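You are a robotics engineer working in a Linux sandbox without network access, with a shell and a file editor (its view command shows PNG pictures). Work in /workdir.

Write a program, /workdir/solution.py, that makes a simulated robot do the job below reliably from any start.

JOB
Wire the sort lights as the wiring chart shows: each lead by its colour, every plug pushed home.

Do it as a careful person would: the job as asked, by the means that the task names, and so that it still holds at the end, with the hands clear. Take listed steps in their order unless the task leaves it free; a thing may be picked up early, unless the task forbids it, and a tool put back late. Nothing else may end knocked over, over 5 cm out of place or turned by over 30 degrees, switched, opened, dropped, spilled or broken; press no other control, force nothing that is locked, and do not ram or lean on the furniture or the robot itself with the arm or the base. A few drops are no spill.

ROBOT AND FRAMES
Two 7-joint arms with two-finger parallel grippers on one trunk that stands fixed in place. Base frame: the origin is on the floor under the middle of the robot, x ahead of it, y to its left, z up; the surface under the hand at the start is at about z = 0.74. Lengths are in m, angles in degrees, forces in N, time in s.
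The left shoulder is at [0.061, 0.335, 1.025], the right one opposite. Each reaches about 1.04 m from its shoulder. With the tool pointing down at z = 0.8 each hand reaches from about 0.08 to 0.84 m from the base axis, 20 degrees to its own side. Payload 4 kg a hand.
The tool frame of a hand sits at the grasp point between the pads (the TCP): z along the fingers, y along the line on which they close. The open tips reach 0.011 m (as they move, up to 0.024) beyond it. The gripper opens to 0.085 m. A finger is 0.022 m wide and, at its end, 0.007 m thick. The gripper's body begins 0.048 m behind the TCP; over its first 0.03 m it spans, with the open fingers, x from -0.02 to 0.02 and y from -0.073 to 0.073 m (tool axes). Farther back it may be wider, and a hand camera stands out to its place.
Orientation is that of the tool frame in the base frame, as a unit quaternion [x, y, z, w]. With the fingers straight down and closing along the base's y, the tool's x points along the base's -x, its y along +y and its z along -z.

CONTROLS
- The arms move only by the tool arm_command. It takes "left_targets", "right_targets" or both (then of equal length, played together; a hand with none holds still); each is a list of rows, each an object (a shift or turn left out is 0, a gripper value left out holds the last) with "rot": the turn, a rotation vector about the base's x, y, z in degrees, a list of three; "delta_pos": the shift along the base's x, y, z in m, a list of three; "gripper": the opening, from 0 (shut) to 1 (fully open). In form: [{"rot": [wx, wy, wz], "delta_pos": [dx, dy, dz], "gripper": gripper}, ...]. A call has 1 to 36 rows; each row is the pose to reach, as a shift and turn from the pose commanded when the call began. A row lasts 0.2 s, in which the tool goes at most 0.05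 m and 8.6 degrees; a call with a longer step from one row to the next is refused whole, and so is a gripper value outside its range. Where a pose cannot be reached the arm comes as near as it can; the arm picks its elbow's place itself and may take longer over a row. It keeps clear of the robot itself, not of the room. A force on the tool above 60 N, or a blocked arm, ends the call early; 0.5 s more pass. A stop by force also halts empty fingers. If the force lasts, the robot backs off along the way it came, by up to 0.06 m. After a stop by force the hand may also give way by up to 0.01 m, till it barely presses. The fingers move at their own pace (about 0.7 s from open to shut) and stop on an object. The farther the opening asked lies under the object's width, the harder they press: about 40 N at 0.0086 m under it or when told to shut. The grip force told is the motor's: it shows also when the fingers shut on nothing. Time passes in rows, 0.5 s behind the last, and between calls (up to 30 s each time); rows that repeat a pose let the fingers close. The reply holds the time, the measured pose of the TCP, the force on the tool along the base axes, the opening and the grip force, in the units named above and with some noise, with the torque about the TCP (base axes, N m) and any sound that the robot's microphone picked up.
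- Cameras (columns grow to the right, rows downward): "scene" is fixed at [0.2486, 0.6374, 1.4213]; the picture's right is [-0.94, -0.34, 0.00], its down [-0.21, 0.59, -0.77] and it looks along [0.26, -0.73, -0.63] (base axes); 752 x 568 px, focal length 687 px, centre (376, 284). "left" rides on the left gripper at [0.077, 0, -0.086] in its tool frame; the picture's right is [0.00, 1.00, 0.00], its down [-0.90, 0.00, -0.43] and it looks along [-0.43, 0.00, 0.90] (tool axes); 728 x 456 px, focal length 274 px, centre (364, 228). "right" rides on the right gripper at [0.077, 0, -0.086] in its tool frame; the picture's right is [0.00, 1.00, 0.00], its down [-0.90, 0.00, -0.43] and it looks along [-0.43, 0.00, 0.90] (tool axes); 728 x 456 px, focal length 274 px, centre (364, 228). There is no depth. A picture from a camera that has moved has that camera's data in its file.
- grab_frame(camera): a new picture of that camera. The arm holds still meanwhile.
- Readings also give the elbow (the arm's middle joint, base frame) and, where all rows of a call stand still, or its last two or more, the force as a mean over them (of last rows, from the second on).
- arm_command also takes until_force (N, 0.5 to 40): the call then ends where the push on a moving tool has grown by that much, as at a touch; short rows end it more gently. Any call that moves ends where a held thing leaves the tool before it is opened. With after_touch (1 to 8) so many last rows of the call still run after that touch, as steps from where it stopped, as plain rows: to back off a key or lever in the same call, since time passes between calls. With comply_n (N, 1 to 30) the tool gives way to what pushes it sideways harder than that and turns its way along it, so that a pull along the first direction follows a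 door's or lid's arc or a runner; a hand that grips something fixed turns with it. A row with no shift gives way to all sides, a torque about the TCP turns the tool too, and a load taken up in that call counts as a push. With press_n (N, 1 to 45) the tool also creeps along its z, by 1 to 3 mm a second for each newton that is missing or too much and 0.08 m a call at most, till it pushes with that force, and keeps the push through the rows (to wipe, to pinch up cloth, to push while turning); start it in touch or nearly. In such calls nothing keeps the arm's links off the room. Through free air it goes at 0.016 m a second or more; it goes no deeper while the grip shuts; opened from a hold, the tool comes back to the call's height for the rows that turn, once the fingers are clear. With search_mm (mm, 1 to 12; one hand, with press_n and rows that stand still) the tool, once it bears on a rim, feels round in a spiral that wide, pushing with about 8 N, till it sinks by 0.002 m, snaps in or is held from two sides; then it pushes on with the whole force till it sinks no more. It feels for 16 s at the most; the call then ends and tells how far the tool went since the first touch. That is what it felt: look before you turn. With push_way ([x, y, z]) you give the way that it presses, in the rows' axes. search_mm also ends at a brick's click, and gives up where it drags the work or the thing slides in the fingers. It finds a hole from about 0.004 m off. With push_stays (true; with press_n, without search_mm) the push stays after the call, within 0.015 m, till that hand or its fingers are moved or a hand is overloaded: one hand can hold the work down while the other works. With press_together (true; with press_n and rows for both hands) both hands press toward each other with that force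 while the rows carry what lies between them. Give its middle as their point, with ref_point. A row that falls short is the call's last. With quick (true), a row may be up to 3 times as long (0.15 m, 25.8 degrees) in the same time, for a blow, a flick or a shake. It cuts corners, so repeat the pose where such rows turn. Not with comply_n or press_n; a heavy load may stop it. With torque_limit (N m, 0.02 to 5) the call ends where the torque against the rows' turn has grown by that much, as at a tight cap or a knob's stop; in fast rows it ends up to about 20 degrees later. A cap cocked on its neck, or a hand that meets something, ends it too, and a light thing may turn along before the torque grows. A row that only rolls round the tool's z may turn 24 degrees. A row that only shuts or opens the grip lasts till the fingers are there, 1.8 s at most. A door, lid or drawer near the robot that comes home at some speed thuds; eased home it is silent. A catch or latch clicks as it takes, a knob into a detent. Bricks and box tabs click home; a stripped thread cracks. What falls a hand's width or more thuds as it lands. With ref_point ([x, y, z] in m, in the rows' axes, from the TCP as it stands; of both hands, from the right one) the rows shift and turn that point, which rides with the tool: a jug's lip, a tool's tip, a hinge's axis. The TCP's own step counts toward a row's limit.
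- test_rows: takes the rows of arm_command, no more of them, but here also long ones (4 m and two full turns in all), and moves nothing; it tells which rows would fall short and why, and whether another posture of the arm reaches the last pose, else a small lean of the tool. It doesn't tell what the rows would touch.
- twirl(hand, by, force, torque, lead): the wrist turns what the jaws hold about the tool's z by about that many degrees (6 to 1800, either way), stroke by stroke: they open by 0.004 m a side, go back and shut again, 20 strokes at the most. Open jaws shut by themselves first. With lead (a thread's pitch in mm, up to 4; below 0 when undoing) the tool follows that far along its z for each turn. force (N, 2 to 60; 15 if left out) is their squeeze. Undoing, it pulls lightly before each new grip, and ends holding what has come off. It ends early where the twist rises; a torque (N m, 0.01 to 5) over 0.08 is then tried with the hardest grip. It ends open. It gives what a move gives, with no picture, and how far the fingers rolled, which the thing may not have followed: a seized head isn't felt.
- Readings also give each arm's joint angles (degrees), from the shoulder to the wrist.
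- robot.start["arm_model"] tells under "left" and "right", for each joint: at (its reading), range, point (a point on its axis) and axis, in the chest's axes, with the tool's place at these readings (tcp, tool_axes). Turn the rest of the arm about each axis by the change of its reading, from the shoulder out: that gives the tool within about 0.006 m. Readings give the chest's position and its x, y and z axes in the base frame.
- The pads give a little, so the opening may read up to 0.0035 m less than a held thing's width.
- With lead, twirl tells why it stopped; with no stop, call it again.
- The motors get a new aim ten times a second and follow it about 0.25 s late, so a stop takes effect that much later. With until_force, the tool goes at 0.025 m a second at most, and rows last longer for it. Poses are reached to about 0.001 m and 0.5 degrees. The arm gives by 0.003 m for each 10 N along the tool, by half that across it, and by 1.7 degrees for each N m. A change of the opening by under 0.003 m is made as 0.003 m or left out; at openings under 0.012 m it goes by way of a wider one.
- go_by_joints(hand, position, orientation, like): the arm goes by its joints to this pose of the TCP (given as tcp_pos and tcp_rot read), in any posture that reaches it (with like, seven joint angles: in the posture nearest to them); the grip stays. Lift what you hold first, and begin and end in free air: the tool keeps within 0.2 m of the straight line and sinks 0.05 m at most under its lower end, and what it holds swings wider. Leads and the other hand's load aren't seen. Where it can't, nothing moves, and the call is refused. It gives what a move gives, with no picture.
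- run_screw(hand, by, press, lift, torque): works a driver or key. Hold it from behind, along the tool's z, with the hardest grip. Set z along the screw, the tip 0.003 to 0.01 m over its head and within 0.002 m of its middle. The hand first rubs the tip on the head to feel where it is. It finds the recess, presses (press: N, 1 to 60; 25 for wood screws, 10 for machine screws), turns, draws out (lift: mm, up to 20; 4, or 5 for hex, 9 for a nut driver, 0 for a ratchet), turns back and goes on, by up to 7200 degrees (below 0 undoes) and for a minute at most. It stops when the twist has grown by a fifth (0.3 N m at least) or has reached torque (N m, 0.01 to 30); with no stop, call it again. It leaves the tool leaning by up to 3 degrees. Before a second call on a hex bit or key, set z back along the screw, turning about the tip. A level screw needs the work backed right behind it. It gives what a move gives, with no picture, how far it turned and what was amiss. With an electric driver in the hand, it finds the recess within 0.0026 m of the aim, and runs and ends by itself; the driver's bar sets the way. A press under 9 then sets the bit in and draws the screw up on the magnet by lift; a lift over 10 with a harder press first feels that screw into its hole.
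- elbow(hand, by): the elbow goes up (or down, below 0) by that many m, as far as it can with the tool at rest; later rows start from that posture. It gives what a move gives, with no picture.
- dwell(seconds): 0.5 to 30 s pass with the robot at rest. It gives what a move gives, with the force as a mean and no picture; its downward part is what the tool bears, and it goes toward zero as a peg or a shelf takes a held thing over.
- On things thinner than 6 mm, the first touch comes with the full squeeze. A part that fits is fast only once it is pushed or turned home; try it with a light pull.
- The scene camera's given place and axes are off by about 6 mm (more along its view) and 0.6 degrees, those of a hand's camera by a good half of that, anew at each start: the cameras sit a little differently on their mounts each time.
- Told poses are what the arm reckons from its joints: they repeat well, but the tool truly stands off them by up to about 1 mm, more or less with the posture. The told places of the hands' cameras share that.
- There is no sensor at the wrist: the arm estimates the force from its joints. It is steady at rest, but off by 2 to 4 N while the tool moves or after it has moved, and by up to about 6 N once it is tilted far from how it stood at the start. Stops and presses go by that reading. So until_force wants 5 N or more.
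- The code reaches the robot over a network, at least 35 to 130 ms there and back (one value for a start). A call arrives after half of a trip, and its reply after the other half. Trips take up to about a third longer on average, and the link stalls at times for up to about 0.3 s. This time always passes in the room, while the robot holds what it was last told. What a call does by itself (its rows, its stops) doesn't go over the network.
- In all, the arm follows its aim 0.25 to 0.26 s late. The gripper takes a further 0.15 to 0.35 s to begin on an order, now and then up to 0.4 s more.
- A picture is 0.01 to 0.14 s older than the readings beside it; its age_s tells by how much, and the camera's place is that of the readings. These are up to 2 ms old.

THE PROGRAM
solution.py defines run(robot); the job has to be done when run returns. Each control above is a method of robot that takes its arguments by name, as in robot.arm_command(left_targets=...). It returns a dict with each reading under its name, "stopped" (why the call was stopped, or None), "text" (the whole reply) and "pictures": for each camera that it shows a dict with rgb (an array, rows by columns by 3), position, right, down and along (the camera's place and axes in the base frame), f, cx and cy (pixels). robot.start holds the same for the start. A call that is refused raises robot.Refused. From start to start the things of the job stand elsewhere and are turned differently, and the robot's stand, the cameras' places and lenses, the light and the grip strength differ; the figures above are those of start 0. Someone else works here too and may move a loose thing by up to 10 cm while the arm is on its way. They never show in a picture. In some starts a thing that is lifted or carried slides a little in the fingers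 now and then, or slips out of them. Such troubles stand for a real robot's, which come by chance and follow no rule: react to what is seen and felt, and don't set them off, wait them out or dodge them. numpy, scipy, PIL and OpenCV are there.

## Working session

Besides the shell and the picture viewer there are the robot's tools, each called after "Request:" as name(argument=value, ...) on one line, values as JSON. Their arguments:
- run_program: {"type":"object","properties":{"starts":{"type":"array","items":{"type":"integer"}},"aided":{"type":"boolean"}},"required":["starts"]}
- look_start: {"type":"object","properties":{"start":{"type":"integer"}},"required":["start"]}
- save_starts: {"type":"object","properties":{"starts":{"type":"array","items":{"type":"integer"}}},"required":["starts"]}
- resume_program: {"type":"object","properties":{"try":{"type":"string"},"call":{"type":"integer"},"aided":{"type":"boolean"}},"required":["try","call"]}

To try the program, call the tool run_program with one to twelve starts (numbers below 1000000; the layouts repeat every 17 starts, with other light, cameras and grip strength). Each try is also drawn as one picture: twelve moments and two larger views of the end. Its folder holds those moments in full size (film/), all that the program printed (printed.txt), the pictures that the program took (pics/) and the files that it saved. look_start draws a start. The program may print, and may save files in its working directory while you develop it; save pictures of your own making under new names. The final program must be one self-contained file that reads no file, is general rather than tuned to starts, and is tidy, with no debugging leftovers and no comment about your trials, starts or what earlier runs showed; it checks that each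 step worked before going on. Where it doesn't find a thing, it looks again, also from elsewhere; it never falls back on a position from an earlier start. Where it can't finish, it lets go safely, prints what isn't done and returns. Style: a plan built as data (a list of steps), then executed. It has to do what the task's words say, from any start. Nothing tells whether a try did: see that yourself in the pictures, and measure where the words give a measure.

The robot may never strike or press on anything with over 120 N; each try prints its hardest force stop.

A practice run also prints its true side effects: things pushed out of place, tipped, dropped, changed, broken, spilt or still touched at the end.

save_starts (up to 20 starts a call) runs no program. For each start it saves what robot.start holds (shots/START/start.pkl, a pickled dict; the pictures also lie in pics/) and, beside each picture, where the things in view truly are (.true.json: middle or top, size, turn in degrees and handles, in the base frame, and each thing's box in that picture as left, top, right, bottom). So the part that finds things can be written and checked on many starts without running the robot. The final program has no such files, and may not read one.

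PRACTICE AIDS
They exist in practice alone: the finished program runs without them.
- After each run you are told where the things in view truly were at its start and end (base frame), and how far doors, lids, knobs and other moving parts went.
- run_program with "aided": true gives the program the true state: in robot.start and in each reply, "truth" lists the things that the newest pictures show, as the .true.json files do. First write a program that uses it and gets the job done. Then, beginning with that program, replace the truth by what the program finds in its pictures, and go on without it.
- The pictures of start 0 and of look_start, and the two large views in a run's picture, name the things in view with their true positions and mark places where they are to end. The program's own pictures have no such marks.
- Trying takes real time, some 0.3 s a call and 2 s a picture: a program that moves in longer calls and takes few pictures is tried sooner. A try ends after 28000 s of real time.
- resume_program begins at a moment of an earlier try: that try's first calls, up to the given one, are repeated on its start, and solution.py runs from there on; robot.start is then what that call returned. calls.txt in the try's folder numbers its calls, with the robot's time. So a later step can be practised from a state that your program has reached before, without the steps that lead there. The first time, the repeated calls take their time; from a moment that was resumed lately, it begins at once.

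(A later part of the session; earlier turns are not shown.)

```bash
cd /workdir && cat parts/p4_plugs.py parts/p5_grasp.py
```

```text
# ---------------------------------------------------------------------------------------------------
# Finding the plugs
# ---------------------------------------------------------------------------------------------------

MAP_STEP = 0.001

# A plug: the middle of its body, and its axes (nose, left, up).
Plug = namedtuple("Plug", "colour centre axes")


def lying(colour, place, yaw):
    return Plug(colour, np.r_[place[:2], TABLE + KINDS[colour].height / 2], frame(yaw))


def hue(rgb):
    """Colour apart from brightness."""
    return rgb / (rgb.mean(axis=-1, keepdims=True) + 0.02) - 1.0


def plug_parts(kind):
    """Points on a plug's body, and on its sleeve with the start of the lead, in the plug's frame."""
    angles = np.radians(np.arange(7.5, 360, 15))
    circle = np.column_stack([np.zeros_like(angles), np.cos(angles), np.sin(angles)])
    edge = 0.0012
    core = 0 if kind.is_round else np.sign(circle) * [0, kind.width / 2 - edge, kind.height / 2 - edge]
    radius = kind.width / 2 if kind.is_round else edge
    body = [core + circle * (radius - edge * (1 - np.cos(angle))) + [end * (BODY / 2 - edge * (1 - np.sin(angle))), 0, 0]
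            for end in (1, -1) for angle in np.radians([0, 45, 90])]
    tail = [circle * radius - [BODY / 2 + back, 0, 0] for radius, back in ((0.0036, 0.0), (0.0022, SLEEVE + 0.004))]
    return np.vstack(body), np.vstack(tail)


def outline(view, plug, rear_only):
    """Points on the plug's outline as the view sees it (in the plug's frame), and their outward directions."""
    kind = KINDS[plug.colour]
    parts = plug_parts(kind)
    pixels = [view.project(plug.centre + part @ plug.axes.T).astype(np.float32) for part in parts]
    hulls = [cv2.convexHull(part, returnPoints=False).ravel() for part in pixels]
    points, normals = [], []
    for own, other, count in ((0, 1, 90), (1, 0, 40)):
        corners, shown, rival = parts[own][hulls[own]], pixels[own][hulls[own]], pixels[other][hulls[other]]
        length = np.r_[0, np.cumsum(np.linalg.norm(np.roll(shown, -1, 0) - shown, axis=1))]
        for place in np.interp(np.arange(count) / count * length[-1], length, np.arange(len(length))):
            first, second, share = int(place), (int(place) + 1) % len(shown), place % 1
            pixel = shown[first] + share * (shown[second] - shown[first])
            if cv2.pointPolygonTest(rival, pixel.tolist(), True) < -1:
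                points.append(corners[first] + share * (corners[second] - corners[first]))
                normals.append(unit(shown[second] - shown[first])[::-1] * [1, -1])
    points, normals = np.array(points), np.array(normals)
    # The metal nose has much the same hue as a grey or white body, so there is no edge to go by.
    at_nose = (points[:, 0] > BODY / 2 - 0.002) & (np.abs(points[:, 1]) < 0.006) & (not kind.is_round)
    kept = (points[:, 0] > -BODY / 2 - SLEEVE) & (points[:, 0] < -0.012 if rear_only else ~at_nose)
    return points[kept], normals[kept]


def contrasts(view, tint, plug, moves, gap, rear_only):
    """The tint inside the outline less that outside, for each move (shift and turn in the plug's frame)."""
    points, normals = outline(view, plug, rear_only)
    turns = Rotation.from_rotvec(moves[:, 3:], degrees=True).as_matrix()
    pixels = view.project(plug.centre + (points @ turns.transpose(0, 2, 1) + moves[:, None, :3]) @ plug.axes.T)
    inside, outside = (cv2.remap(tint, (pixels + side * gap * normals).astype(np.float32), None, cv2.INTER_LINEAR)
                       for side in (-1, 1))
    return (inside - outside).mean(axis=1)


def slippage(before, after, held):
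    """How far the held plug's rear and front have moved across the camera's view from one picture to the other."""
    kind, shifts = KINDS[held.colour], []
    plug = in_room(held, before.tool_pos, before.tool_axes)
    top, half = kind.height / 2, kind.width / 2
    edges = [np.sqrt(np.linalg.norm(np.gradient(view.smooth, axis=(0, 1)), axis=(0, 3)) + 1) for view in (before, after)]
    for corners in ([[-BODY / 2 + 0.003, half - 0.002, top], [-BODY / 2 - SLEEVE, 0.002 - half, -0.004]],
                    [[BODY / 2 + 0.001, half - 0.002, top + 0.001], [BODY / 2 - 0.012, 0.002 - half, top]]):
        pixels = np.round(before.project(plug.centre + np.array(corners) @ plug.axes.T)).astype(int)
        (left, upper), (right, lower) = pixels.min(axis=0), pixels.max(axis=0) + 1
        likeness = cv2.matchTemplate(edges[1][upper - 16:lower + 16, left:right], edges[0][upper:lower, left:right],
                                     cv2.TM_CCOEFF_NORMED).ravel()
        shifts.append((likeness.argmax() - 16, likeness.max(), likeness[16]))
    return shifts


# The moves that a fit may make: (shift, turn) in the plug's frame.
ON_TABLE = np.diag([0.001, 0.001, 0.001, 3.0, 3.0, 3.0])[[0, 1, 5]]
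WITHOUT_TURNING = ON_TABLE[:2]


class Scene:
    """A view of the table before the boxes, its colours taken relative to the table's own."""

    def __init__(self, view, row):
        self.view, self.row = view, row
        area = grid(row.foot, row.ahead, np.arange(-0.25, -0.02, 0.004), row.left, np.arange(-0.1, 0.75, 0.004))
        self.table = np.median(view.sample(area)[view.sample(area, view.clear) > 0.99], axis=0)
        self.hues = hue(view.smooth / self.table)
        self.tints = {}

    def tint(self, colour):
        """For each pixel, how far (0 to 1) its hue goes from the table's to that of the lead."""
        if colour not in self.tints:
            aim = hue(np.array(SHADES[colour]))
            share = self.hues @ aim / (aim @ aim)
            astray = np.linalg.norm(self.hues - share[..., None] * aim, axis=-1) / np.linalg.norm(aim)
            self.tints[colour] = (np.clip(share, 0, 1) * np.exp(-(astray / 0.5) ** 4)).astype(np.float32)
        return self.tints[colour]

    def colour_of(self, plug):
        """The lead whose shade is nearest to that of the plug's top."""
        ahead, left, up = plug.axes.T
        top = grid(plug.centre + up * KINDS[plug.colour].height / 2,
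                   ahead, spread(0.009, MAP_STEP), left, spread(0.003, MAP_STEP))
        around = grid(plug.centre, ahead, spread(0.03, 0.002), left, spread(0.04, 0.002))
        bare = (np.linalg.norm(self.view.sample(around, self.hues), axis=-1) < 0.08) & (
            self.view.sample(around, self.view.clear) > 0.99)
        table = np.median(self.view.sample(around)[bare], axis=0) if bare.sum() > 50 else self.table
        shade = np.log(np.median(self.view.sample(top), axis=(0, 1)) / table + 0.01)
        return min(SHADES, key=lambda colour: np.linalg.norm(shade - np.log(SHADES[colour])))

    def loose_plugs(self, colour):
        """The plugs of that colour which lie on the table, the clearest first."""
        view, tint = self.view, self.tint(colour)
        plane = grid(self.row.point(0, 0, KINDS[colour].height / 2), self.row.ahead,
                     np.arange(-0.30, -0.004, MAP_STEP), self.row.left, np.arange(-0.24, 0.88, MAP_STEP))
        depth = ndimage.distance_transform_edt(view.sample(plane, tint * view.clear) > 0.5) * MAP_STEP
        stout = (depth > 0.0045) & (ndimage.maximum_filter(depth, 31) < 0.017)
        bulk = ndimage.gaussian_filter(depth * stout, 4)
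        found = []
        for place in plane[stout & (bulk == ndimage.maximum_filter(bulk, 13))]:
            guesses = [self.fit(lying(colour, place, yaw), ON_TABLE, (6,)) for yaw in range(0, 360, 30)]
            guesses.sort(key=self.match, reverse=True)
            guesses = [self.fit(plug, ON_TABLE, (3, 1.5, 0.6)) for plug in guesses[:3]]
            found.append(max(((self.match(plug), plug) for plug in guesses), key=lambda pair: pair[0]))
        plugs = []
        for score, plug in sorted(found, key=lambda pair: -pair[0]):
            if (score > 0.6 and self.colour_of(plug) == colour
                    and all(np.linalg.norm(plug.centre - other.centre) > 0.012 for other in plugs)):
                plugs.append(plug)
        return plugs

    def pixels_per_metre(self, plug):
        return self.view.focal / np.linalg.norm(plug.centre - self.view.told_pos)

    def fit(self, plug, freedoms, reaches, rear_only=False):
        """Moves the plug, by ever smaller steps, till its outline best encloses its tint."""
        steps = np.array(list(product(np.linspace(-1, 1, 7), repeat=len(freedoms)))) @ freedoms
        for reach in reaches:
            gap = max(1.2, 0.0003 * reach * self.pixels_per_metre(plug))
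            scores = contrasts(self.view, self.tint(plug.colour), plug, steps * reach, gap, rear_only)
            move = steps[scores.argmax()] * reach
            plug = Plug(plug.colour, plug.centre + plug.axes @ move[:3], plug.axes @ turned(np.eye(3), move[3:]))
        return plug

    def match(self, plug, rear_only=False):
        """How well (0 to 1) the plug's outline encloses its tint, and a lead of that tint follows."""
        gap = max(2.0, 0.0015 * self.pixels_per_metre(plug))
        contrast = contrasts(self.view, self.tint(plug.colour), plug, np.zeros((1, 6)), gap, rear_only)[0]
        return 0.8 * contrast + 0.2 * self.lead_behind(plug)

    def lead_behind(self, plug):
        ahead, left, _ = plug.axes.T
        behind = grid(plug.centre, -ahead, np.arange(0.034, 0.050, 0.002), left, spread(0.010, MAP_STEP))
        before_boxes = self.row.local(behind)[..., 0] < -0.012
        return (self.view.sample(behind, self.tint(plug.colour)) * before_boxes).max(axis=1).mean()

    def room(self, plug, colour=None):
        """How wide the bare table is on both sides of the plug; with a colour, only that lead counts."""
        view = self.view
        busy = (np.linalg.norm(self.hues, axis=-1) > 0.1 if colour is None else self.tint(colour) > 0.5) * view.clear
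        body = view.project(plug.centre + plug_parts(KINDS[plug.colour])[0] * [1.1, 1.2, 1.1] @ plug.axes.T)
        cv2.fillConvexPoly(busy, cv2.convexHull(np.round(body).astype(np.int32)), 0)
        ahead, left, _ = plug.axes.T
        across = spread(0.04, MAP_STEP)
        strip = grid(np.r_[plug.centre[:2], TABLE + 0.002], left, across, ahead, np.arange(-0.015, 0.011, MAP_STEP))
        taken = ((view.sample(strip, busy) > 0.5) & (self.row.local(strip)[..., 0] < -0.003)).sum(axis=1) > 1
        beside = np.abs(across) - KINDS[plug.colour].width / 2
        return beside[taken & (beside > 0.002)].min(initial=0.03)

    def clutter(self, place):
        """The share of the table round a place that is not seen to be bare."""
        patch = grid(place, self.row.ahead, spread(0.03, 0.002), self.row.left, spread(0.028, 0.002))
        bare = (np.linalg.norm(self.hues, axis=-1) < 0.1) * self.view.clear
        return 1.0 - self.view.sample(patch, bare).mean()


# ---------------------------------------------------------------------------------------------------
# Holding a plug
# ---------------------------------------------------------------------------------------------------

HOVER = 0.05 * UP
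CARRY = 0.035 * UP
FINGER_ROOM = 0.0135

# A firm grasp will do for plugging in; any other only for moving the plug to a better place.
Grasp = namedtuple("Grasp", "pos axes opening is_firm")


def in_hand(plug, tool_pos, tool_axes):
    return Plug(plug.colour, (plug.centre - tool_pos) @ tool_axes, tool_axes.T @ plug.axes)


def in_room(held, tool_pos, tool_axes):
    return Plug(held.colour, tool_pos + tool_axes @ held.centre, tool_axes @ held.axes)


def tool_for(held, plug):
    """The tool's pose that brings the held plug to where the given one is."""
    axes = plug.axes @ held.axes.T
    return plug.centre - axes @ held.centre, axes


def before_socket(row, place, colour, gap):
    """A plug in line with the socket at that place, its body short of the box by gap."""
    return Plug(colour, np.r_[place[:2], TABLE + SOCKET_HEIGHT] - (BODY / 2 + gap) * row.ahead, frame(row.yaw))


def clearance(row, home, pos, axes, opening):
    """How far the hand stays from the boxes, their lamps, and the plugs in the sockets named by home."""
    finger = finger_outline(opening)
    finger = np.vstack([finger + share * (np.roll(finger, 2, axis=0) - finger) for share in (0, 0.25, 0.5, 0.75)])
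    palm = [0.04 * heading(yaw) - [0, 0, back] for yaw in range(0, 360, 30) for back in (0.078, 0.1)]
    ahead, left, up = row.local(pos + np.vstack([finger, finger * [1, -1, 1], palm]) @ axes.T).T
    gaps = [np.maximum(-ahead, up - BOX_HEIGHT), np.maximum(0.02 - ahead, up - BOX_HEIGHT - 0.042)]
    gaps += [np.max([-0.06 - ahead, np.abs(left - SOCKETS[socket]) - 0.009, 0.025 - up], axis=0) for socket in home]
    return np.min(gaps)


def grasps(plug, row, home, room):
    """Ways to take a lying plug that keep clear of the boxes, the best first."""
    width, yaw = KINDS[plug.colour].width, yaw_of(plug.axes[:, 0])
    is_firm = room >= FINGER_ROOM
    for tilt, skew in ((TILT, 0), (25, 0), (TILT, 12), (25, 12), (25, 25), (35, 25), (35, 40)):
        # Where another lead runs close by, the fingers stand steeper and close above it.
        tilt, rise = (tilt, 0.0012) if is_firm else (tilt - 10, 0.005)
        axes = tool_axes(yaw - skew * np.sign(wrap(yaw - row.yaw)), tilt)
        tip = np.r_[plug.centre[:2], TABLE + rise + 0.011 * np.sin(np.radians(tilt))] - 0.0025 * plug.axes[:, 0]
        pos = tip - tip_reach(width) * axes[:, 2]
        opening = width + 2 * np.clip(room - 0.011, 0.003, 0.007) + 0.03 * np.sin(np.radians(skew))
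        if clearance(row, home, pos, axes, opening) > 0.004:
            yield Grasp(pos, axes, opening, is_firm and tilt < 30)


def shoulder_grasp(plug):
    """The pose that has the fingers upright on the sleeve, their front edges just behind the body."""
    ahead = plug.axes[:, 0]
    return (plug.centre - (BODY / 2 + 0.002 + 0.011) * ahead + (tip_reach(0.007) - 0.008) * UP,
            tool_axes(yaw_of(ahead), 0))
```

```bash
cd /workdir && cat parts/p6_job.py parts/p7_plan.py devlog.py
```

```text
# ---------------------------------------------------------------------------------------------------
# The work
# ---------------------------------------------------------------------------------------------------

# Poses from which a hand sees the sockets: (ahead, left, up, yaw, tilt) in the row's frame.
SOCKET_VIEWS = {
    "right": [(-0.07, 0.30, 0.09, 0, 42), (-0.09, 0.25, 0.10, 20, 35), (-0.035, 0.28, 0.11, 0, 8),
              (-0.035, 0.125, 0.11, 0, 8), (-0.09, 0.14, 0.10, -30, 35), (-0.07, 0.07, 0.09, 0, 42)],
    "left": [(-0.07, 0.33, 0.09, 0, 42), (-0.09, 0.38, 0.10, -20, 35), (-0.035, 0.34, 0.11, 0, 8),
             (-0.035, 0.51, 0.11, 0, 8), (-0.09, 0.50, 0.10, 30, 35), (-0.07, 0.57, 0.09, 0, 42)],
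}
ROW_MIDDLE = 0.31
LOOKOUT_BACK, LOOKOUT_HEIGHT = 0.17, 0.24

ACROSS_TABLE = ON_TABLE[:2]
IN_FINGERS = np.array([[0, 0, 0.001, 0, 0, 0], [0, 0, 0, 0, 2.5, 0]])


class Job:
    """What is known of the table, and the actions that the plan is made of."""

    def __init__(self, robot):
        self.arms = {side: Arm(robot, side) for side in ("left", "right")}
        self.arm = self.arms["right"]
        self.row = None
        self.scene = None
        self.loose = {colour: [] for colour in CHART}
        self.crowding = {}
        self.entered, self.snapped, self.home = set(), set(), set()
        self.held = None
        LOG.job = self  # dev

    # Getting about

    @property
    def elbow_span(self):
        """The elbows stay over the table, since a wall may stand beside it."""
        if self.row is None:
            return -0.38, 0.6
        return self.row.foot[1] - 0.145, self.row.foot[1] + 0.95

    def nearest_arms(self, left):
        return [self.arms[side] for side in (("left", "right") if left > ROW_MIDDLE else ("right", "left"))]

    def lookout(self, left):
        return self.row.point(-LOOKOUT_BACK, np.clip(left, -0.02, 0.70), LOOKOUT_HEIGHT)

    def rise(self):
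        """Brings the working hand up and back into free air."""
        arm = self.arm
        if arm.pos[2] < TABLE + 0.11:
            arm.move(np.r_[arm.aim_pos[:2], TABLE + 0.12], step=0.015)
        if arm.pos[2] < TABLE + LOOKOUT_HEIGHT - 0.02:
            arm.move(self.lookout(self.row.local(arm.pos)[1]))

    def park(self, arm):
        pos = np.array([0.38, self.row.foot[1] + (0.68 if arm.side == "left" else 0.0), 1.10])
        if np.linalg.norm(arm.pos - pos) > 0.01:
            outward = yaw_of(pos - arm.chain.points[1])
            for turn in (40, 60, 25):
                axes = tool_axes(outward + (turn if arm.side == "left" else -turn), 0)
                joints = arm.chain.posture([(pos, axes)], self.elbow_span, arm.joints)
                if joints is not None:
                    return arm.take_posture(pos, axes, joints)
            raise Setback(f"the {arm.side} arm cannot get out of the way")

    def set_out(self, arm, poses):
        """Takes the arm to the first pose, in a posture that suits the others too; False if there is none."""
        joints = arm.chain.posture(poses, self.elbow_span, arm.joints)
        if joints is None:
            return False
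        self.rise()
        if self.row is not None:
            self.park(self.arms["left" if arm.side == "right" else "right"])
        self.arm = arm
        arm.take_posture(*poses[0], joints)
        return True

    # Looking

    def find_boxes(self):
        arm = self.arms["right"]
        for place in ([0.47, -0.20, 1.06], [0.47, -0.27, 1.08], [0.43, -0.12, 1.10], [0.52, -0.16, 1.10]):
            if self.set_out(arm, [(np.array(place), tool_axes(0, 8))]):
                self.row = find_row(arm.look())
                if self.row is not None:
                    return
        raise Setback("the row of boxes is not to be seen")

    def calibrate(self, side):
        """Looks at the sockets from several sides, to learn their places and how the hand's camera sits."""
        arm, row = self.arms[side], self.row

        def pose(ahead, left, up, yaw, tilt):
            return row.point(ahead, left, up), tool_axes(row.yaw + yaw, tilt)

        poses = [pose(*view) for view in SOCKET_VIEWS[side]]
        if not self.set_out(arm, [(self.lookout(SOCKET_VIEWS[side][0][1]), tool_axes(row.yaw, 25))] + poses):
            raise Setback(f"the {side} hand cannot reach the boxes")
        if arm.opening < FULL_OPENING - 0.005:
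            arm.grip(FULL_OPENING)
        arm.mount[:] = 0.0
        places, views, sightings = {socket: row.socket(socket) for socket in SOCKETS}, [], []
        for view in SOCKET_VIEWS[side]:
            arm.move(*pose(*view))
            views.append(arm.look())
            pixels = sight_sockets(views[-1], row, places, 0.02 if len(sightings) < 6 else 0.008, together=True)
            sightings += [(views[-1], socket, pixel) for socket, pixel in pixels.items()]
            if sightings:
                arm.mount[:], row, places = adjust(sightings, self.row)
        sightings = [(view, socket, pixel) for view in views
                     for socket, pixel in sight_sockets(view, row, places, 0.002).items()]
        if len(sightings) < 15:
            raise Setback(f"the {side} camera made out too few sockets")
        arm.mount[:], arm.row, arm.sockets = adjust(sightings, self.row)
        LOG("calibrated", side, len(sightings), np.sort([np.linalg.norm(v.project(arm.sockets[n]) - p) for v, n, p in sightings])[[12, -1]].round(2), arm.mount.round(4), arm.row.foot, arm.row.yaw)  # dev
        self.row = arm.row

    def look_over(self, left):
        """Looks down on the table from that far along the row, with as little turning of the wrist as will do."""
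        for arm in self.nearest_arms(left):
            poses = [(self.lookout(left), tool_axes(self.row.yaw + yaw, 8)) for yaw in (0, -25, 25)]
            postures = [(pose, arm.chain.posture([pose], self.elbow_span, arm.joints)) for pose in poses]
            postures = [(abs(joints[6] - arm.joints[6]) > 150, pose) for pose, joints in postures if joints is not None]
            if postures and self.set_out(arm, [min(postures, key=lambda posture: posture[0])[1]]):
                if arm.opening < FULL_OPENING - 0.005:
                    arm.grip(FULL_OPENING)
                self.scene = Scene(arm.look(), arm.row)
                return
        raise Setback("no hand can get over the table")

    def find_plugs(self, colour):
        """Finds the loose plugs of a lead, left to right, looking first where they were last seen."""
        empty = [SOCKETS[socket] for socket in CHART[colour] if socket not in self.entered]
        first = np.mean([self.row.local(plug.centre)[1] for plug in self.loose[colour]] or empty)
        found = []
        for left in (first, first + 0.12, first - 0.12, 0.6, 0.3, 0.0):
            self.look_over(left)
            for plug in self.scene.loose_plugs(colour):
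                if all(np.linalg.norm(plug.centre - other.centre) > 0.015 for other in found):
                    found.append(plug)
            LOG(LOG.n, "look for", colour, [(p.centre[:2].round(3), round(yaw_of(p.axes[:, 0])), round(float(self.scene.match(p)), 2), round(float(self.scene.room(p)), 3)) for p in found])  # dev
            if len(found) >= len(empty):
                break
        self.loose[colour] = sorted(found[:len(empty)], key=lambda plug: -self.row.local(plug.centre)[1])
        if not found:
            raise Setback(f"no loose {colour} plug is to be seen")

    def survey(self, colour):
        """Notes where a lead's plugs lie, and which other leads run close to them."""
        self.find_plugs(colour)
        self.crowding[colour] = [
            (plug, [other for other in CHART if other != colour and self.scene.room(plug, other) < FINGER_ROOM + 0.004])
            for plug in self.loose[colour]]

    def plug_for(self, socket):
        """The loose plug for a socket; of two, the left one goes left, so that the lead gets no twist."""
        colour = LEAD_OF[socket]
        return self.loose[colour][-1 if CHART[colour].index(socket) else 0]

    # Plugging in

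    def approach(self, plug, socket):
        """Brings a hand over the plug, in a posture that reaches on to the socket if any does."""
        room = max(self.scene.room(plug), FINGER_ROOM)
        ways = list(grasps(plug, self.row, self.entered, room))
        for reaches_socket, grasp, arm in product((True, False), ways, self.nearest_arms(SOCKETS[socket])):
            poses = [(self.lookout(self.row.local(plug.centre)[1]), grasp.axes), (grasp.pos, grasp.axes)]
            if reaches_socket:
                gripped = plug._replace(axes=frame(yaw_of(-grasp.axes[:, 0])))
                seat = before_socket(arm.row, arm.sockets[socket], plug.colour, 0.0)
                poses.append(tool_for(in_hand(gripped, grasp.pos, grasp.axes), seat))
            if self.set_out(arm, poses):
                arm.move(np.r_[grasp.pos[:2], TABLE + 0.15], opening=grasp.opening)
                arm.move(grasp.pos + HOVER)
                return reaches_socket
        raise Setback(f"no hand can get at the {plug.colour} plug")

    def pick_up(self, plug):
        """Takes a close look at the plug, grips it, and notes how it sits; tells whether the grasp is firm."""
        arm, colour = self.arm, plug.colour
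        scene = Scene(arm.look(), arm.row)
        near = [seen for seen in scene.loose_plugs(colour) if np.linalg.norm(seen.centre - plug.centre) < 0.015
                and seen.axes[:, 0] @ plug.axes[:, 0] > 0.9]
        if not near:
            raise Setback(f"the {colour} plug no longer lies where it was seen")
        plug = near[0]
        grasp = next(grasps(plug, arm.row, self.entered, scene.room(plug)), None)
        LOG(LOG.n, "hover", plug.centre, yaw_of(plug.axes[:, 0]), "match", scene.match(plug), "room", scene.room(plug), grasp and (grasp.opening, grasp.is_firm, round(np.degrees(np.arccos(-grasp.axes[2, 2]))), round(yaw_of(-grasp.axes[:, 0]))), np.round(arm.joints))  # dev
        if grasp is None:
            raise Setback(f"there is no room for the hand at the {colour} plug")
        arm.move(grasp.pos + HOVER / 2, grasp.axes, step=0.01, opening=grasp.opening)
        if not arm.lower(grasp.pos, grasp.axes):
            raise Setback(f"the fingers met something on their way down to the {colour} plug")
        arm.place(grasp.pos, grasp.axes)
        arm.grip(0.0)
        view = arm.look()
        gripped, _ = fit(view, lying(colour, plug.centre + arm.axes[:, 1] * (arm.axes[:, 1] @ (arm.pos - plug.centre)),
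                                     yaw_of(-arm.axes[:, 0])), ACROSS_TABLE, (3, 1, 0.4))
        LOG(LOG.n, "gripped w", arm.opening, arm.reply[arm.side + "_grip_force"], "F", arm.force, "dz", arm.pos[2] - grasp.pos[2], "fit-plug", ((gripped.centre - plug.centre) @ gripped.axes * 1e3).round(1), "in hand", (in_hand(gripped, arm.pos, arm.axes).centre * 1e3).round(1), scene.colour_of(plug), Scene(view, arm.row).colour_of(gripped), _)  # dev
        if arm.opening < 0.009:
            raise Setback(f"the fingers missed the {colour} plug")
        self.held = in_hand(gripped, arm.pos, arm.axes)
        self.look_at_pick = in_hand(fit(view, gripped, IN_FINGERS, (1, 0.4))[0], arm.pos, arm.axes)
        return grasp.is_firm and abs(arm.opening - KINDS[colour].width) < 0.0012

    def check_hold(self):
        """Sees whether the plug has shifted in the fingers; a small shift is allowed for."""
        arm = self.arm
        view = arm.look()
        before = in_room(self.look_at_pick, arm.pos, arm.axes)
        now, score = fit(view, before, IN_FINGERS, (4, 1.5, 0.5))
        shift, turn = now.centre - before.centre, turn_between(before.axes, now.axes)
        LOG(LOG.n, "hold", (shift * 1e3).round(1), turn.round(1), score, "w", arm.opening, "ref", ((before.centre - in_room(self.held, arm.pos, arm.axes).centre) * 1e3).round(1), turn_between(in_room(self.held, arm.pos, arm.axes).axes, before.axes).round(1))  # dev
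        if abs(arm.opening - KINDS[now.colour].width) > 0.002 or np.linalg.norm(shift) > 0.002 or np.linalg.norm(turn) > 5:
            raise Setback(f"the {now.colour} plug has slipped in the fingers")

    def enter(self, socket):
        """Carries the plug to the socket and brings its nose into the opening."""
        arm, row, colour = self.arm, self.arm.row, self.held.colour
        nose = KINDS[colour].nose

        def pose(gap):
            return tool_for(self.held, before_socket(row, arm.sockets[socket], colour, gap))

        def depth():
            return (arm.pos - pose(nose)[0]) @ row.ahead

        pos, axes = pose(nose + 0.015)
        arm.move(np.r_[arm.aim_pos[:2], (pos + CARRY)[2]], step=0.012)
        arm.move(pos + CARRY, axes, step=0.015)
        arm.move(pos, step=0.012)
        self.check_hold()
        arm.place(*pose(nose + 0.002))
        start = arm.pos  # dev
        arm.heard_snap = False
        arm.play(arm.line_to(arm.aim_pos + 0.009 * row.ahead, arm.aim_axes, 0.0015))
        LOG("entered", depth(), "off", ((start - pose(nose + 0.002)[0]) * 1e3).round(1), ((arm.pos - pose(nose)[0]) * 1e3).round(1), "F", arm.force)  # dev
        if depth() < 0.0025:
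            arm.move(*pose(nose + 0.001), step=0.003)
            arm.play([(arm.aim_pos, arm.aim_axes)] * 3, press_n=9, search_mm=5, push_way=row.ahead.tolist())
            arm.aim_pos, arm.aim_axes = arm.pos, arm.axes
            arm.relax()
            LOG("searched", depth(), ((arm.pos - pose(nose)[0]) * 1e3).round(1), turn_between(axes, arm.axes).round(1), "F", arm.force)  # dev
            if depth() < 0.002:
                raise Setback(f"the {colour} plug did not find its way into {socket}")
        self.entered.add(socket)
        return pose(0.0)

    def push(self, socket, home_pos, axes):
        """Pushes in small steps, holding the tool on its line and bearing, till the plug snaps home.

        It also ends when the hand has gone past where it should be, since the plug then slides in the fingers.
        """
        arm, way = self.arm, self.arm.row.ahead
        line = arm.pos
        for _ in range(40):
            is_last = arm.heard_snap
            steer = 0.8 * (line - arm.pos) + 0.0001 * (arm.force - np.clip(arm.force, -4, 4))
            arm.play([(arm.aim_pos + steer + (0.002 - steer @ way) * way, turned(arm.aim_axes, turn_between(arm.axes, axes)))])
            LOG("   push", ((arm.pos - home_pos) * 1e3).round(1), turn_between(axes, arm.axes).round(1), arm.force)  # dev
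            if LOG.force_shoulder and self.held is not None and -arm.force @ way > 8: break  # dev
            if is_last or arm.reply["stopped"] or -arm.force @ way > 50 or (arm.pos - home_pos) @ way > 0.003:
                break
        LOG("pushed", arm.heard_snap, ((arm.pos - home_pos) * 1e3).round(1), "F", arm.force)  # dev
        if arm.heard_snap:
            self.snapped.add(socket)

    def release(self):
        arm = self.arm
        arm.relax()
        self.held = None
        arm.grip(arm.opening + 0.012)
        arm.move(arm.pos + HOVER, arm.axes, step=0.012)

    def push_shoulders(self, socket, plug):
        """Pushes a plug that stands in its socket from behind, where the fingers cannot slide."""
        arm = self.arm
        pos, axes = shoulder_grasp(plug)
        arm.move(pos + HOVER / 2, axes, step=0.012, opening=0.022)
        if not arm.lower(pos, axes):
            raise Setback(f"the fingers met something behind the plug in {socket}")
        arm.place(pos, axes)
        arm.grip(0.0)
        LOG("sleeve", arm.opening, arm.force)  # dev
        if not 0.002 < arm.opening < 0.011:
            raise Setback(f"the fingers missed the sleeve of the plug in {socket}")
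        arm.heard_snap = False
        home_pos = shoulder_grasp(before_socket(arm.row, arm.sockets[socket], plug.colour, -0.002))[0]
        self.push(socket, home_pos, axes)
        self.release()

    def go_to_socket(self, socket):
        for arm in self.nearest_arms(SOCKETS[socket]):
            seat = before_socket(arm.row, arm.sockets[socket], LEAD_OF[socket], 0.0)
            pos, axes = seat.centre - 0.0085 * arm.row.ahead + 0.02 * UP + HOVER, tool_axes(arm.row.yaw)
            is_there = self.arm is arm and np.linalg.norm(arm.pos - pos) < 0.04
            if is_there or self.set_out(arm, [(self.lookout(SOCKETS[socket]), axes), (pos, axes), shoulder_grasp(seat)]):
                return arm.move(pos, axes, opening=0.04)
        raise Setback(f"no hand can reach {socket}")

    def see_plug_in(self, socket):
        """Looks at a socket: the plug that stands in it, and how far its body is off the box."""
        self.go_to_socket(socket)
        arm, colour = self.arm, LEAD_OF[socket]
        scene, place = Scene(arm.look(), arm.row), arm.sockets[socket]
        seat = Plug(colour, place - BODY / 2 * arm.row.ahead, frame(arm.row.yaw))
        plug, score = fit(scene.view, seat._replace(centre=seat.centre - 0.003 * arm.row.ahead), ACROSS_TABLE, (5, 1.5, 0.5))
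        LOG(LOG.n, "seat", socket, ((plug.centre - seat.centre) * 1e3).round(1), score, scene.match(plug), scene.lead_behind(plug), "hole", socket_likeness(scene.view, arm.row, socket, place, 0.003).max())  # dev
        if sight_sockets(scene.view, arm.row, {socket: place}, 0.003, least=0.7) or scene.lead_behind(plug) < 0.3:
            for sockets in (self.entered, self.snapped, self.home):
                sockets.discard(socket)
            raise Setback(f"there is no {colour} plug in {socket}")
        return plug._replace(centre=np.r_[plug.centre[:2], TABLE + SOCKET_HEIGHT]), (seat.centre - plug.centre) @ arm.row.ahead

    def plug_in(self, socket):
        colour = LEAD_OF[socket]
        if socket not in self.entered:
            self.find_plugs(colour)
            plug = self.plug_for(socket)
            reaches_socket = self.approach(plug, socket)
            if not (self.pick_up(plug) and reaches_socket):
                raise Setback(f"the {colour} plug has to be laid in a better place first")
            home_pose = self.enter(socket)
            self.loose[colour] = [other for other in self.loose[colour] if other is not plug]
            self.push(socket, *home_pose)
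            self.release()
        plug, gap = self.see_plug_in(socket)
        if socket not in self.snapped or gap > 0.003:
            self.snapped.discard(socket)
            self.push_shoulders(socket, plug)
            plug, gap = self.see_plug_in(socket)
            if gap > (0.003 if socket in self.snapped else 0.0015):
                raise Setback(f"the {colour} plug has not gone home in {socket}")
        self.home.add(socket)

    def lay_down(self):
        """Lays the held plug on a bare spot of the table, heading for the boxes."""
        arm, row, colour = self.arm, self.arm.row, self.held.colour
        ahead, left, up = row.local(in_room(self.held, arm.pos, arm.axes).centre)
        if up > 0.02 and ahead > -0.04:
            arm.move(arm.pos - (0.045 + ahead) * row.ahead, arm.axes, step=0.005)
        spots = [row.point(-back, left + aside, 0.0) for back in (0.08, 0.1, 0.12, 0.15) for aside in spread(0.06, 0.015)]
        spot = min(spots, key=lambda spot: self.scene.clutter(spot) + 0.3 * np.linalg.norm(spot - arm.pos) + sum(
            abs(row.local(spot)[1] - SOCKETS[socket]) < 0.04 for socket in self.entered))
        pos, axes = tool_for(self.held, lying(colour, spot, row.yaw))
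        LOG("lay down", spot)  # dev
        arm.move(np.r_[arm.aim_pos[:2], max(arm.aim_pos[2], pos[2] + 0.03)], step=0.012)
        arm.move(np.r_[pos[:2], arm.aim_pos[2]], axes, step=0.015)
        arm.lower(pos, axes)

    def let_go(self):
        """Sets down what the working hand holds, and brings the hand clear."""
        arm = self.arm
        arm.relax()
        if self.held is not None and arm.opening > 0.009:
            try:
                self.lay_down()
            except Setback as setback:
                print(f"Letting go where it is: {setback}.")
        self.held = None
        if arm.opening < 0.025:
            arm.grip(arm.opening + 0.012)
        self.rise()

    def clear_hands(self):
        self.rise()
        for arm in self.arms.values():
            self.park(arm)


# ---------------------------------------------------------------------------------------------------
# The plan
# ---------------------------------------------------------------------------------------------------

Step = namedtuple("Step", "action arguments")
TRIES = 5

GROUNDWORK = [
    Step(Job.find_boxes, ()),
    Step(Job.calibrate, ("right",)),
    Step(Job.calibrate, ("left",)),
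]


def wiring_order(job):
    """The empty sockets, in the order in which the leads get least in each other's way."""
    def nearest(plug, colours):
        return min(colours, default=None, key=lambda colour: min(
            (np.linalg.norm(other.centre - plug.centre) for other in job.loose[colour]), default=1.0))

    def trouble(order):
        total = 0.0
        for index, earlier in enumerate(order):
            for later in order[index + 1:]:
                total += sum(nearest(plug, others) == later for plug, others in job.crowding.get(earlier, []))
                for plug, socket in product(job.loose[later], CHART[earlier]):
                    ahead, left, _ = job.row.local(plug.centre)
                    total += np.clip((0.06 - abs(left - SOCKETS[socket])) / 0.03, 0, 1) * np.clip(2 + 8 * ahead, 0, 2)
        return total

    def nearness(socket):
        return job.row.local(job.plug_for(socket).centre)[0] if job.loose[LEAD_OF[socket]] else 0.0

    order = min(permutations(reversed(CHART)), key=trouble)
    LOG("order", order, trouble(order), {k: [o for p, o in v] for k, v in job.crowding.items()})  # dev
    return [socket for colour in order for socket in sorted(CHART[colour], key=nearness, reverse=True)
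            if socket not in job.home]


def recover(job):
    for _ in range(2):
        try:
            return job.let_go()
        except Setback as setback:
            print(f"let_go: {setback}.")


def execute(job, plan):
    """Runs the steps in turn, each anew after a setback; tells whether all of them worked."""
    all_worked = True
    for step in plan:
        for _ in range(TRIES):
            try:
                LOG("STEP", step.action.__name__, *step.arguments)  # dev
                step.action(job, *step.arguments)
                break
            except Setback as setback:
                print(f"{step.action.__name__} {' '.join(step.arguments)}: {setback}.")
                LOG("SETBACK", setback)  # dev
                recover(job)
        else:
            all_worked = False
    return all_worked


def run(robot):
    job = Job(robot)
    if execute(job, GROUNDWORK):
        execute(job, [Step(Job.survey, (colour,)) for colour in CHART])
        execute(job, [Step(Job.plug_in, (socket,)) for socket in wiring_order(job)])
        execute(job, [Step(Job.clear_hands, ())])
    missing = [f"the {LEAD_OF[socket]} plug is not home in {socket}" for socket in SOCKETS if socket not in job.home]
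    print("Not done: " + "; ".join(missing) + "." if missing else "All eight plugs are home.")
import pickle, numpy as np
np.set_printoptions(suppress=True,linewidth=200,precision=4)
class Log:
    def __init__(s): s.out=None; s.views=[]; s.clock=0; s.elbow=9; s.job=None; s.calls=0; s.force_shoulder=True
    def __call__(s,*a):
        if s.out is None: s.out=open('log.txt','w')
        print('%6.1f'%s.clock,*[round(float(x),4) if isinstance(x,(float,np.floating)) else x for x in a],file=s.out,flush=True)
    def reply(s,arm):
        r=arm.reply; s.clock=r['clock']
        odd=[l for l in r['text'].split('\n') if l and not l.startswith(('left_','right_','left joints','right joints','clock','chest','stops so far','heard: snap'))]
        if odd: s('   TEXT',arm.side,[l[:170] for l in odd])
        if s.job and s.job.row is not None:
            e=r['right_elbow'][1]-s.job.row.foot[1]
            if e<-0.155 and e<s.elbow-0.005: s('   ELBOW',e)
            s.elbow=min(s.elbow,e)
    def picture(s,arm,p):
        s.clock=arm.reply['clock']
        q={k:v for k,v in p.items() if k!='rgb'}
        s.views.append(dict(side=arm.side,pic=q,pos=arm.pos,axes=arm.axes,w=arm.opening,mount=arm.mount.copy(),clock=s.clock,row=None if arm.row is None else (arm.row.foot,arm.row.yaw),sockets=dict(arm.sockets)))
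        pickle.dump(s.views,open('views.pkl','wb'))
    @property
    def n(s): return '#%d'%(len(s.views)-1)
LOG=Log()
```

```bash
cd /workdir; cat lg.sh rv.py t10.py t8.py dl.py; ls runs
```

```text
#!/bin/bash
sed -E 's/np\.float64//g; s/array//g; s/ +/ /g; s/\[ /[/g' runs/$1/log.txt | cut -c1-${2:-170}
from dl import *
def views(run):
    V=pickle.load(open(f'/workdir/runs/{run}/views.pkl','rb'))
    F=[f for f in sorted(glob.glob(f'/workdir/runs/{run}/pics/*.png'),key=lambda f:int(f.split('/')[-1].split('_')[0])) if '/000_' not in f]
    assert len(F)>=len(V),(len(F),len(V))
    def get(k):
        d=V[k]; p=dict(d['pic']); p['rgb']=np.array(Image.open(F[k]).convert('RGB'))
        v=View(p,d['mount'],d['pos'],d['axes'],d['w']); v.row=d['row'] and Row(*d['row']); v.sockets=d['sockets']; v.side=d['side']; return v
    get.n=len(V)
    return get
if __name__=='__main__':
    g=views(sys.argv[1]); mode=sys.argv[2]; ks=list(map(int,sys.argv[3:]))
    if mode=='crop': sheet([cv2.resize(gam(g(k).rgb[::-1,::-1][120:290,304:424],1.4),None,fx=2,fy=2,interpolation=cv2.INTER_CUBIC) for k in ks],6,labels=ks)
    if mode=='mid': sheet([gam(g(k).rgb[::-1,::-1][80:380,184:544],1.3) for k in ks],4,labels=ks)
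    if mode=='full': sheet([gam(g(k).rgb[::-1,::-1],1.2) for k in ks],2,labels=ks)
from rv import *
import re
for run in sys.argv[1:]:
    g=views(run); L=open(f'runs/{run}/log.txt').read().split('\n')
    for i,l in enumerate(L):
        m=re.search(r'#(\d+) gripped.* (red|grey|white|yellow) (red|grey|white|yellow)',l)
        if not m: continue
        k=int(m.group(1)); c=m.group(2); h,v=g(k-1),g(k)
        hs=Scene(h,h.row); P=hs.loose_plugs(c); p=min(P,key=lambda p:np.linalg.norm(p.centre-v.tool_pos))
        left=v.tool_axes[:,1]; q=lying(c,p.centre+left*(left@(v.tool_pos-p.centre)),yaw_of(-v.tool_axes[:,0]))
        sc=Scene(v,v.row); f=sc.fit(q,WITHOUT_TURNING,(4,1.5,.5),True)
        out=''
        if any(f'#{k+1} hold' in x for x in L): out=np.array(slippage(v,g(k+1),in_hand(f,v.tool_pos,v.tool_axes))).round(2).tolist()
        print(run[:3],k,c,((f.centre-q.centre)@q.axes*1e3).round(1)[:2],'%.2f'%sc.match(f,True),out)
from dl import *
import collections
st=collections.defaultdict(list)
for s in map(int,sys.argv[2:]):
    data,mounts=load(s); cal=pickle.load(open(f'v/cal{s}.pkl','rb'))
    for k in mounts: mounts[k][:]=cal[k][0]
    T={(t['name'],tuple(t['centre'])):t for d in data for t in d['truth'] if 'plug' in t['name']}.values()
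    for i,d in enumerate(data):
        if d['tag']!=sys.argv[1]: continue
        v=d['view']; row=Row(*cal[d['side']][1:3]); sc=Scene(v,row); t0=time.time()
        for c in CHART:
            if d['tag']=='hover' and c!=min(T,key=lambda t:np.linalg.norm(np.array(t['centre'])[:2]-d['pos'][:2]))['name'].split()[0]: continue
            P=sc.loose_plugs(c); TT=[t for t in T if t['name'].startswith(c)]
            for p in P:
                t=min(TT,key=lambda t:np.linalg.norm(t['centre']-p.centre)); y=t['yaw']+90
                e=np.r_[((p.centre-t['centre'])@frame(y))[:2]*1e3,wrap(yaw_of(p.axes[:,0])-y)]
                if d['tag']=='hover' and np.linalg.norm(p.centre-d['pos'])>0.09 and np.abs(e).max()<12: continue
                e[0]+=(KINDS[c].nose-SLEEVE)*500
                e2=[]
                if np.abs(e[:2]).max()>6 or abs(e[2])>12: print('BAD',s,i,c,e.round(1),'%.2f'%sc.match(p),p.centre,v.project(p.centre).round())
                else: st[c].append(np.r_[e,e2,sc.match(p)])
            for t in TT:
                C=np.array(t['centre']); pts=grid(C,heading(0),spread(.02,.01),heading(90),spread(.02,.01))
                if v.sample(pts,v.clear).min()>.99 and np.linalg.norm(C-v.told_pos)<(0.52 if d['tag']=='over' else 0.2) and not any(np.linalg.norm(p.centre-C)<0.008 for p in P): print('MISS',s,i,c,C,v.project(C).round())
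print('time',time.time()-t0)
for c,a in st.items():
    a=np.array(a); print(c,len(a),'mean',a.mean(0).round(2),'\n   std',a.std(0).round(2),'max',np.abs(a).max(0).round(1),'min score %.2f'%a[:,-1].min())
import glob,pickle,sys,time
from PIL import Image, ImageDraw
for _f in sorted(glob.glob('/workdir/parts/p*.py')): exec(compile(open(_f).read(),_f,'exec'))
np.set_printoptions(suppress=True,linewidth=200,precision=4)
def folder(s): return [f for f in sorted(glob.glob(f'/workdir/runs/0[01][089]_start{s}')) if glob.glob(f+'/data.pkl')][0]
def load(s):
    data=pickle.load(open(folder(s)+'/data.pkl','rb')); mounts={'left':np.zeros(6),'right':np.zeros(6)}
    for d in data: d['view']=View(d['pic'],mounts[d['side']],d['pos'],d['axes'],d['w'])
    return data,mounts
def gam(im,g=1.5): return (255*(np.clip(im,0,255)/255.)**(1/g)).astype(np.uint8)
def sheet(ims,cols,out='/workdir/v/a.png',labels=None):
    H=max(i.shape[0] for i in ims)+2;W=max(i.shape[1] for i in ims)+2
    m=np.zeros((H*((len(ims)+cols-1)//cols),W*cols,3),np.uint8)
    for k,i in enumerate(ims):
        if i.ndim==2: i=np.dstack([i]*3)
        m[k//cols*H:k//cols*H+i.shape[0],k%cols*W:k%cols*W+i.shape[1]]=i
    m=Image.fromarray(m)
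    if labels:
        dr=ImageDraw.Draw(m)
        for k,l in enumerate(labels): dr.text((k%cols*W+2,k//cols*H+1),str(l),fill=(0,255,255))
    m.save(out)
002_start0
003_start0
004_start0
005_start0
006_start0
007_start0
008_start3
009_start0
009_start1
009_start2
009_start4
009_start5
009_start6
009_start7
009_start8
010_start10
010_start11
010_start12
010_start13
010_start14
010_start15
010_start16
010_start9
011_start0
012_start0
013_start0
```

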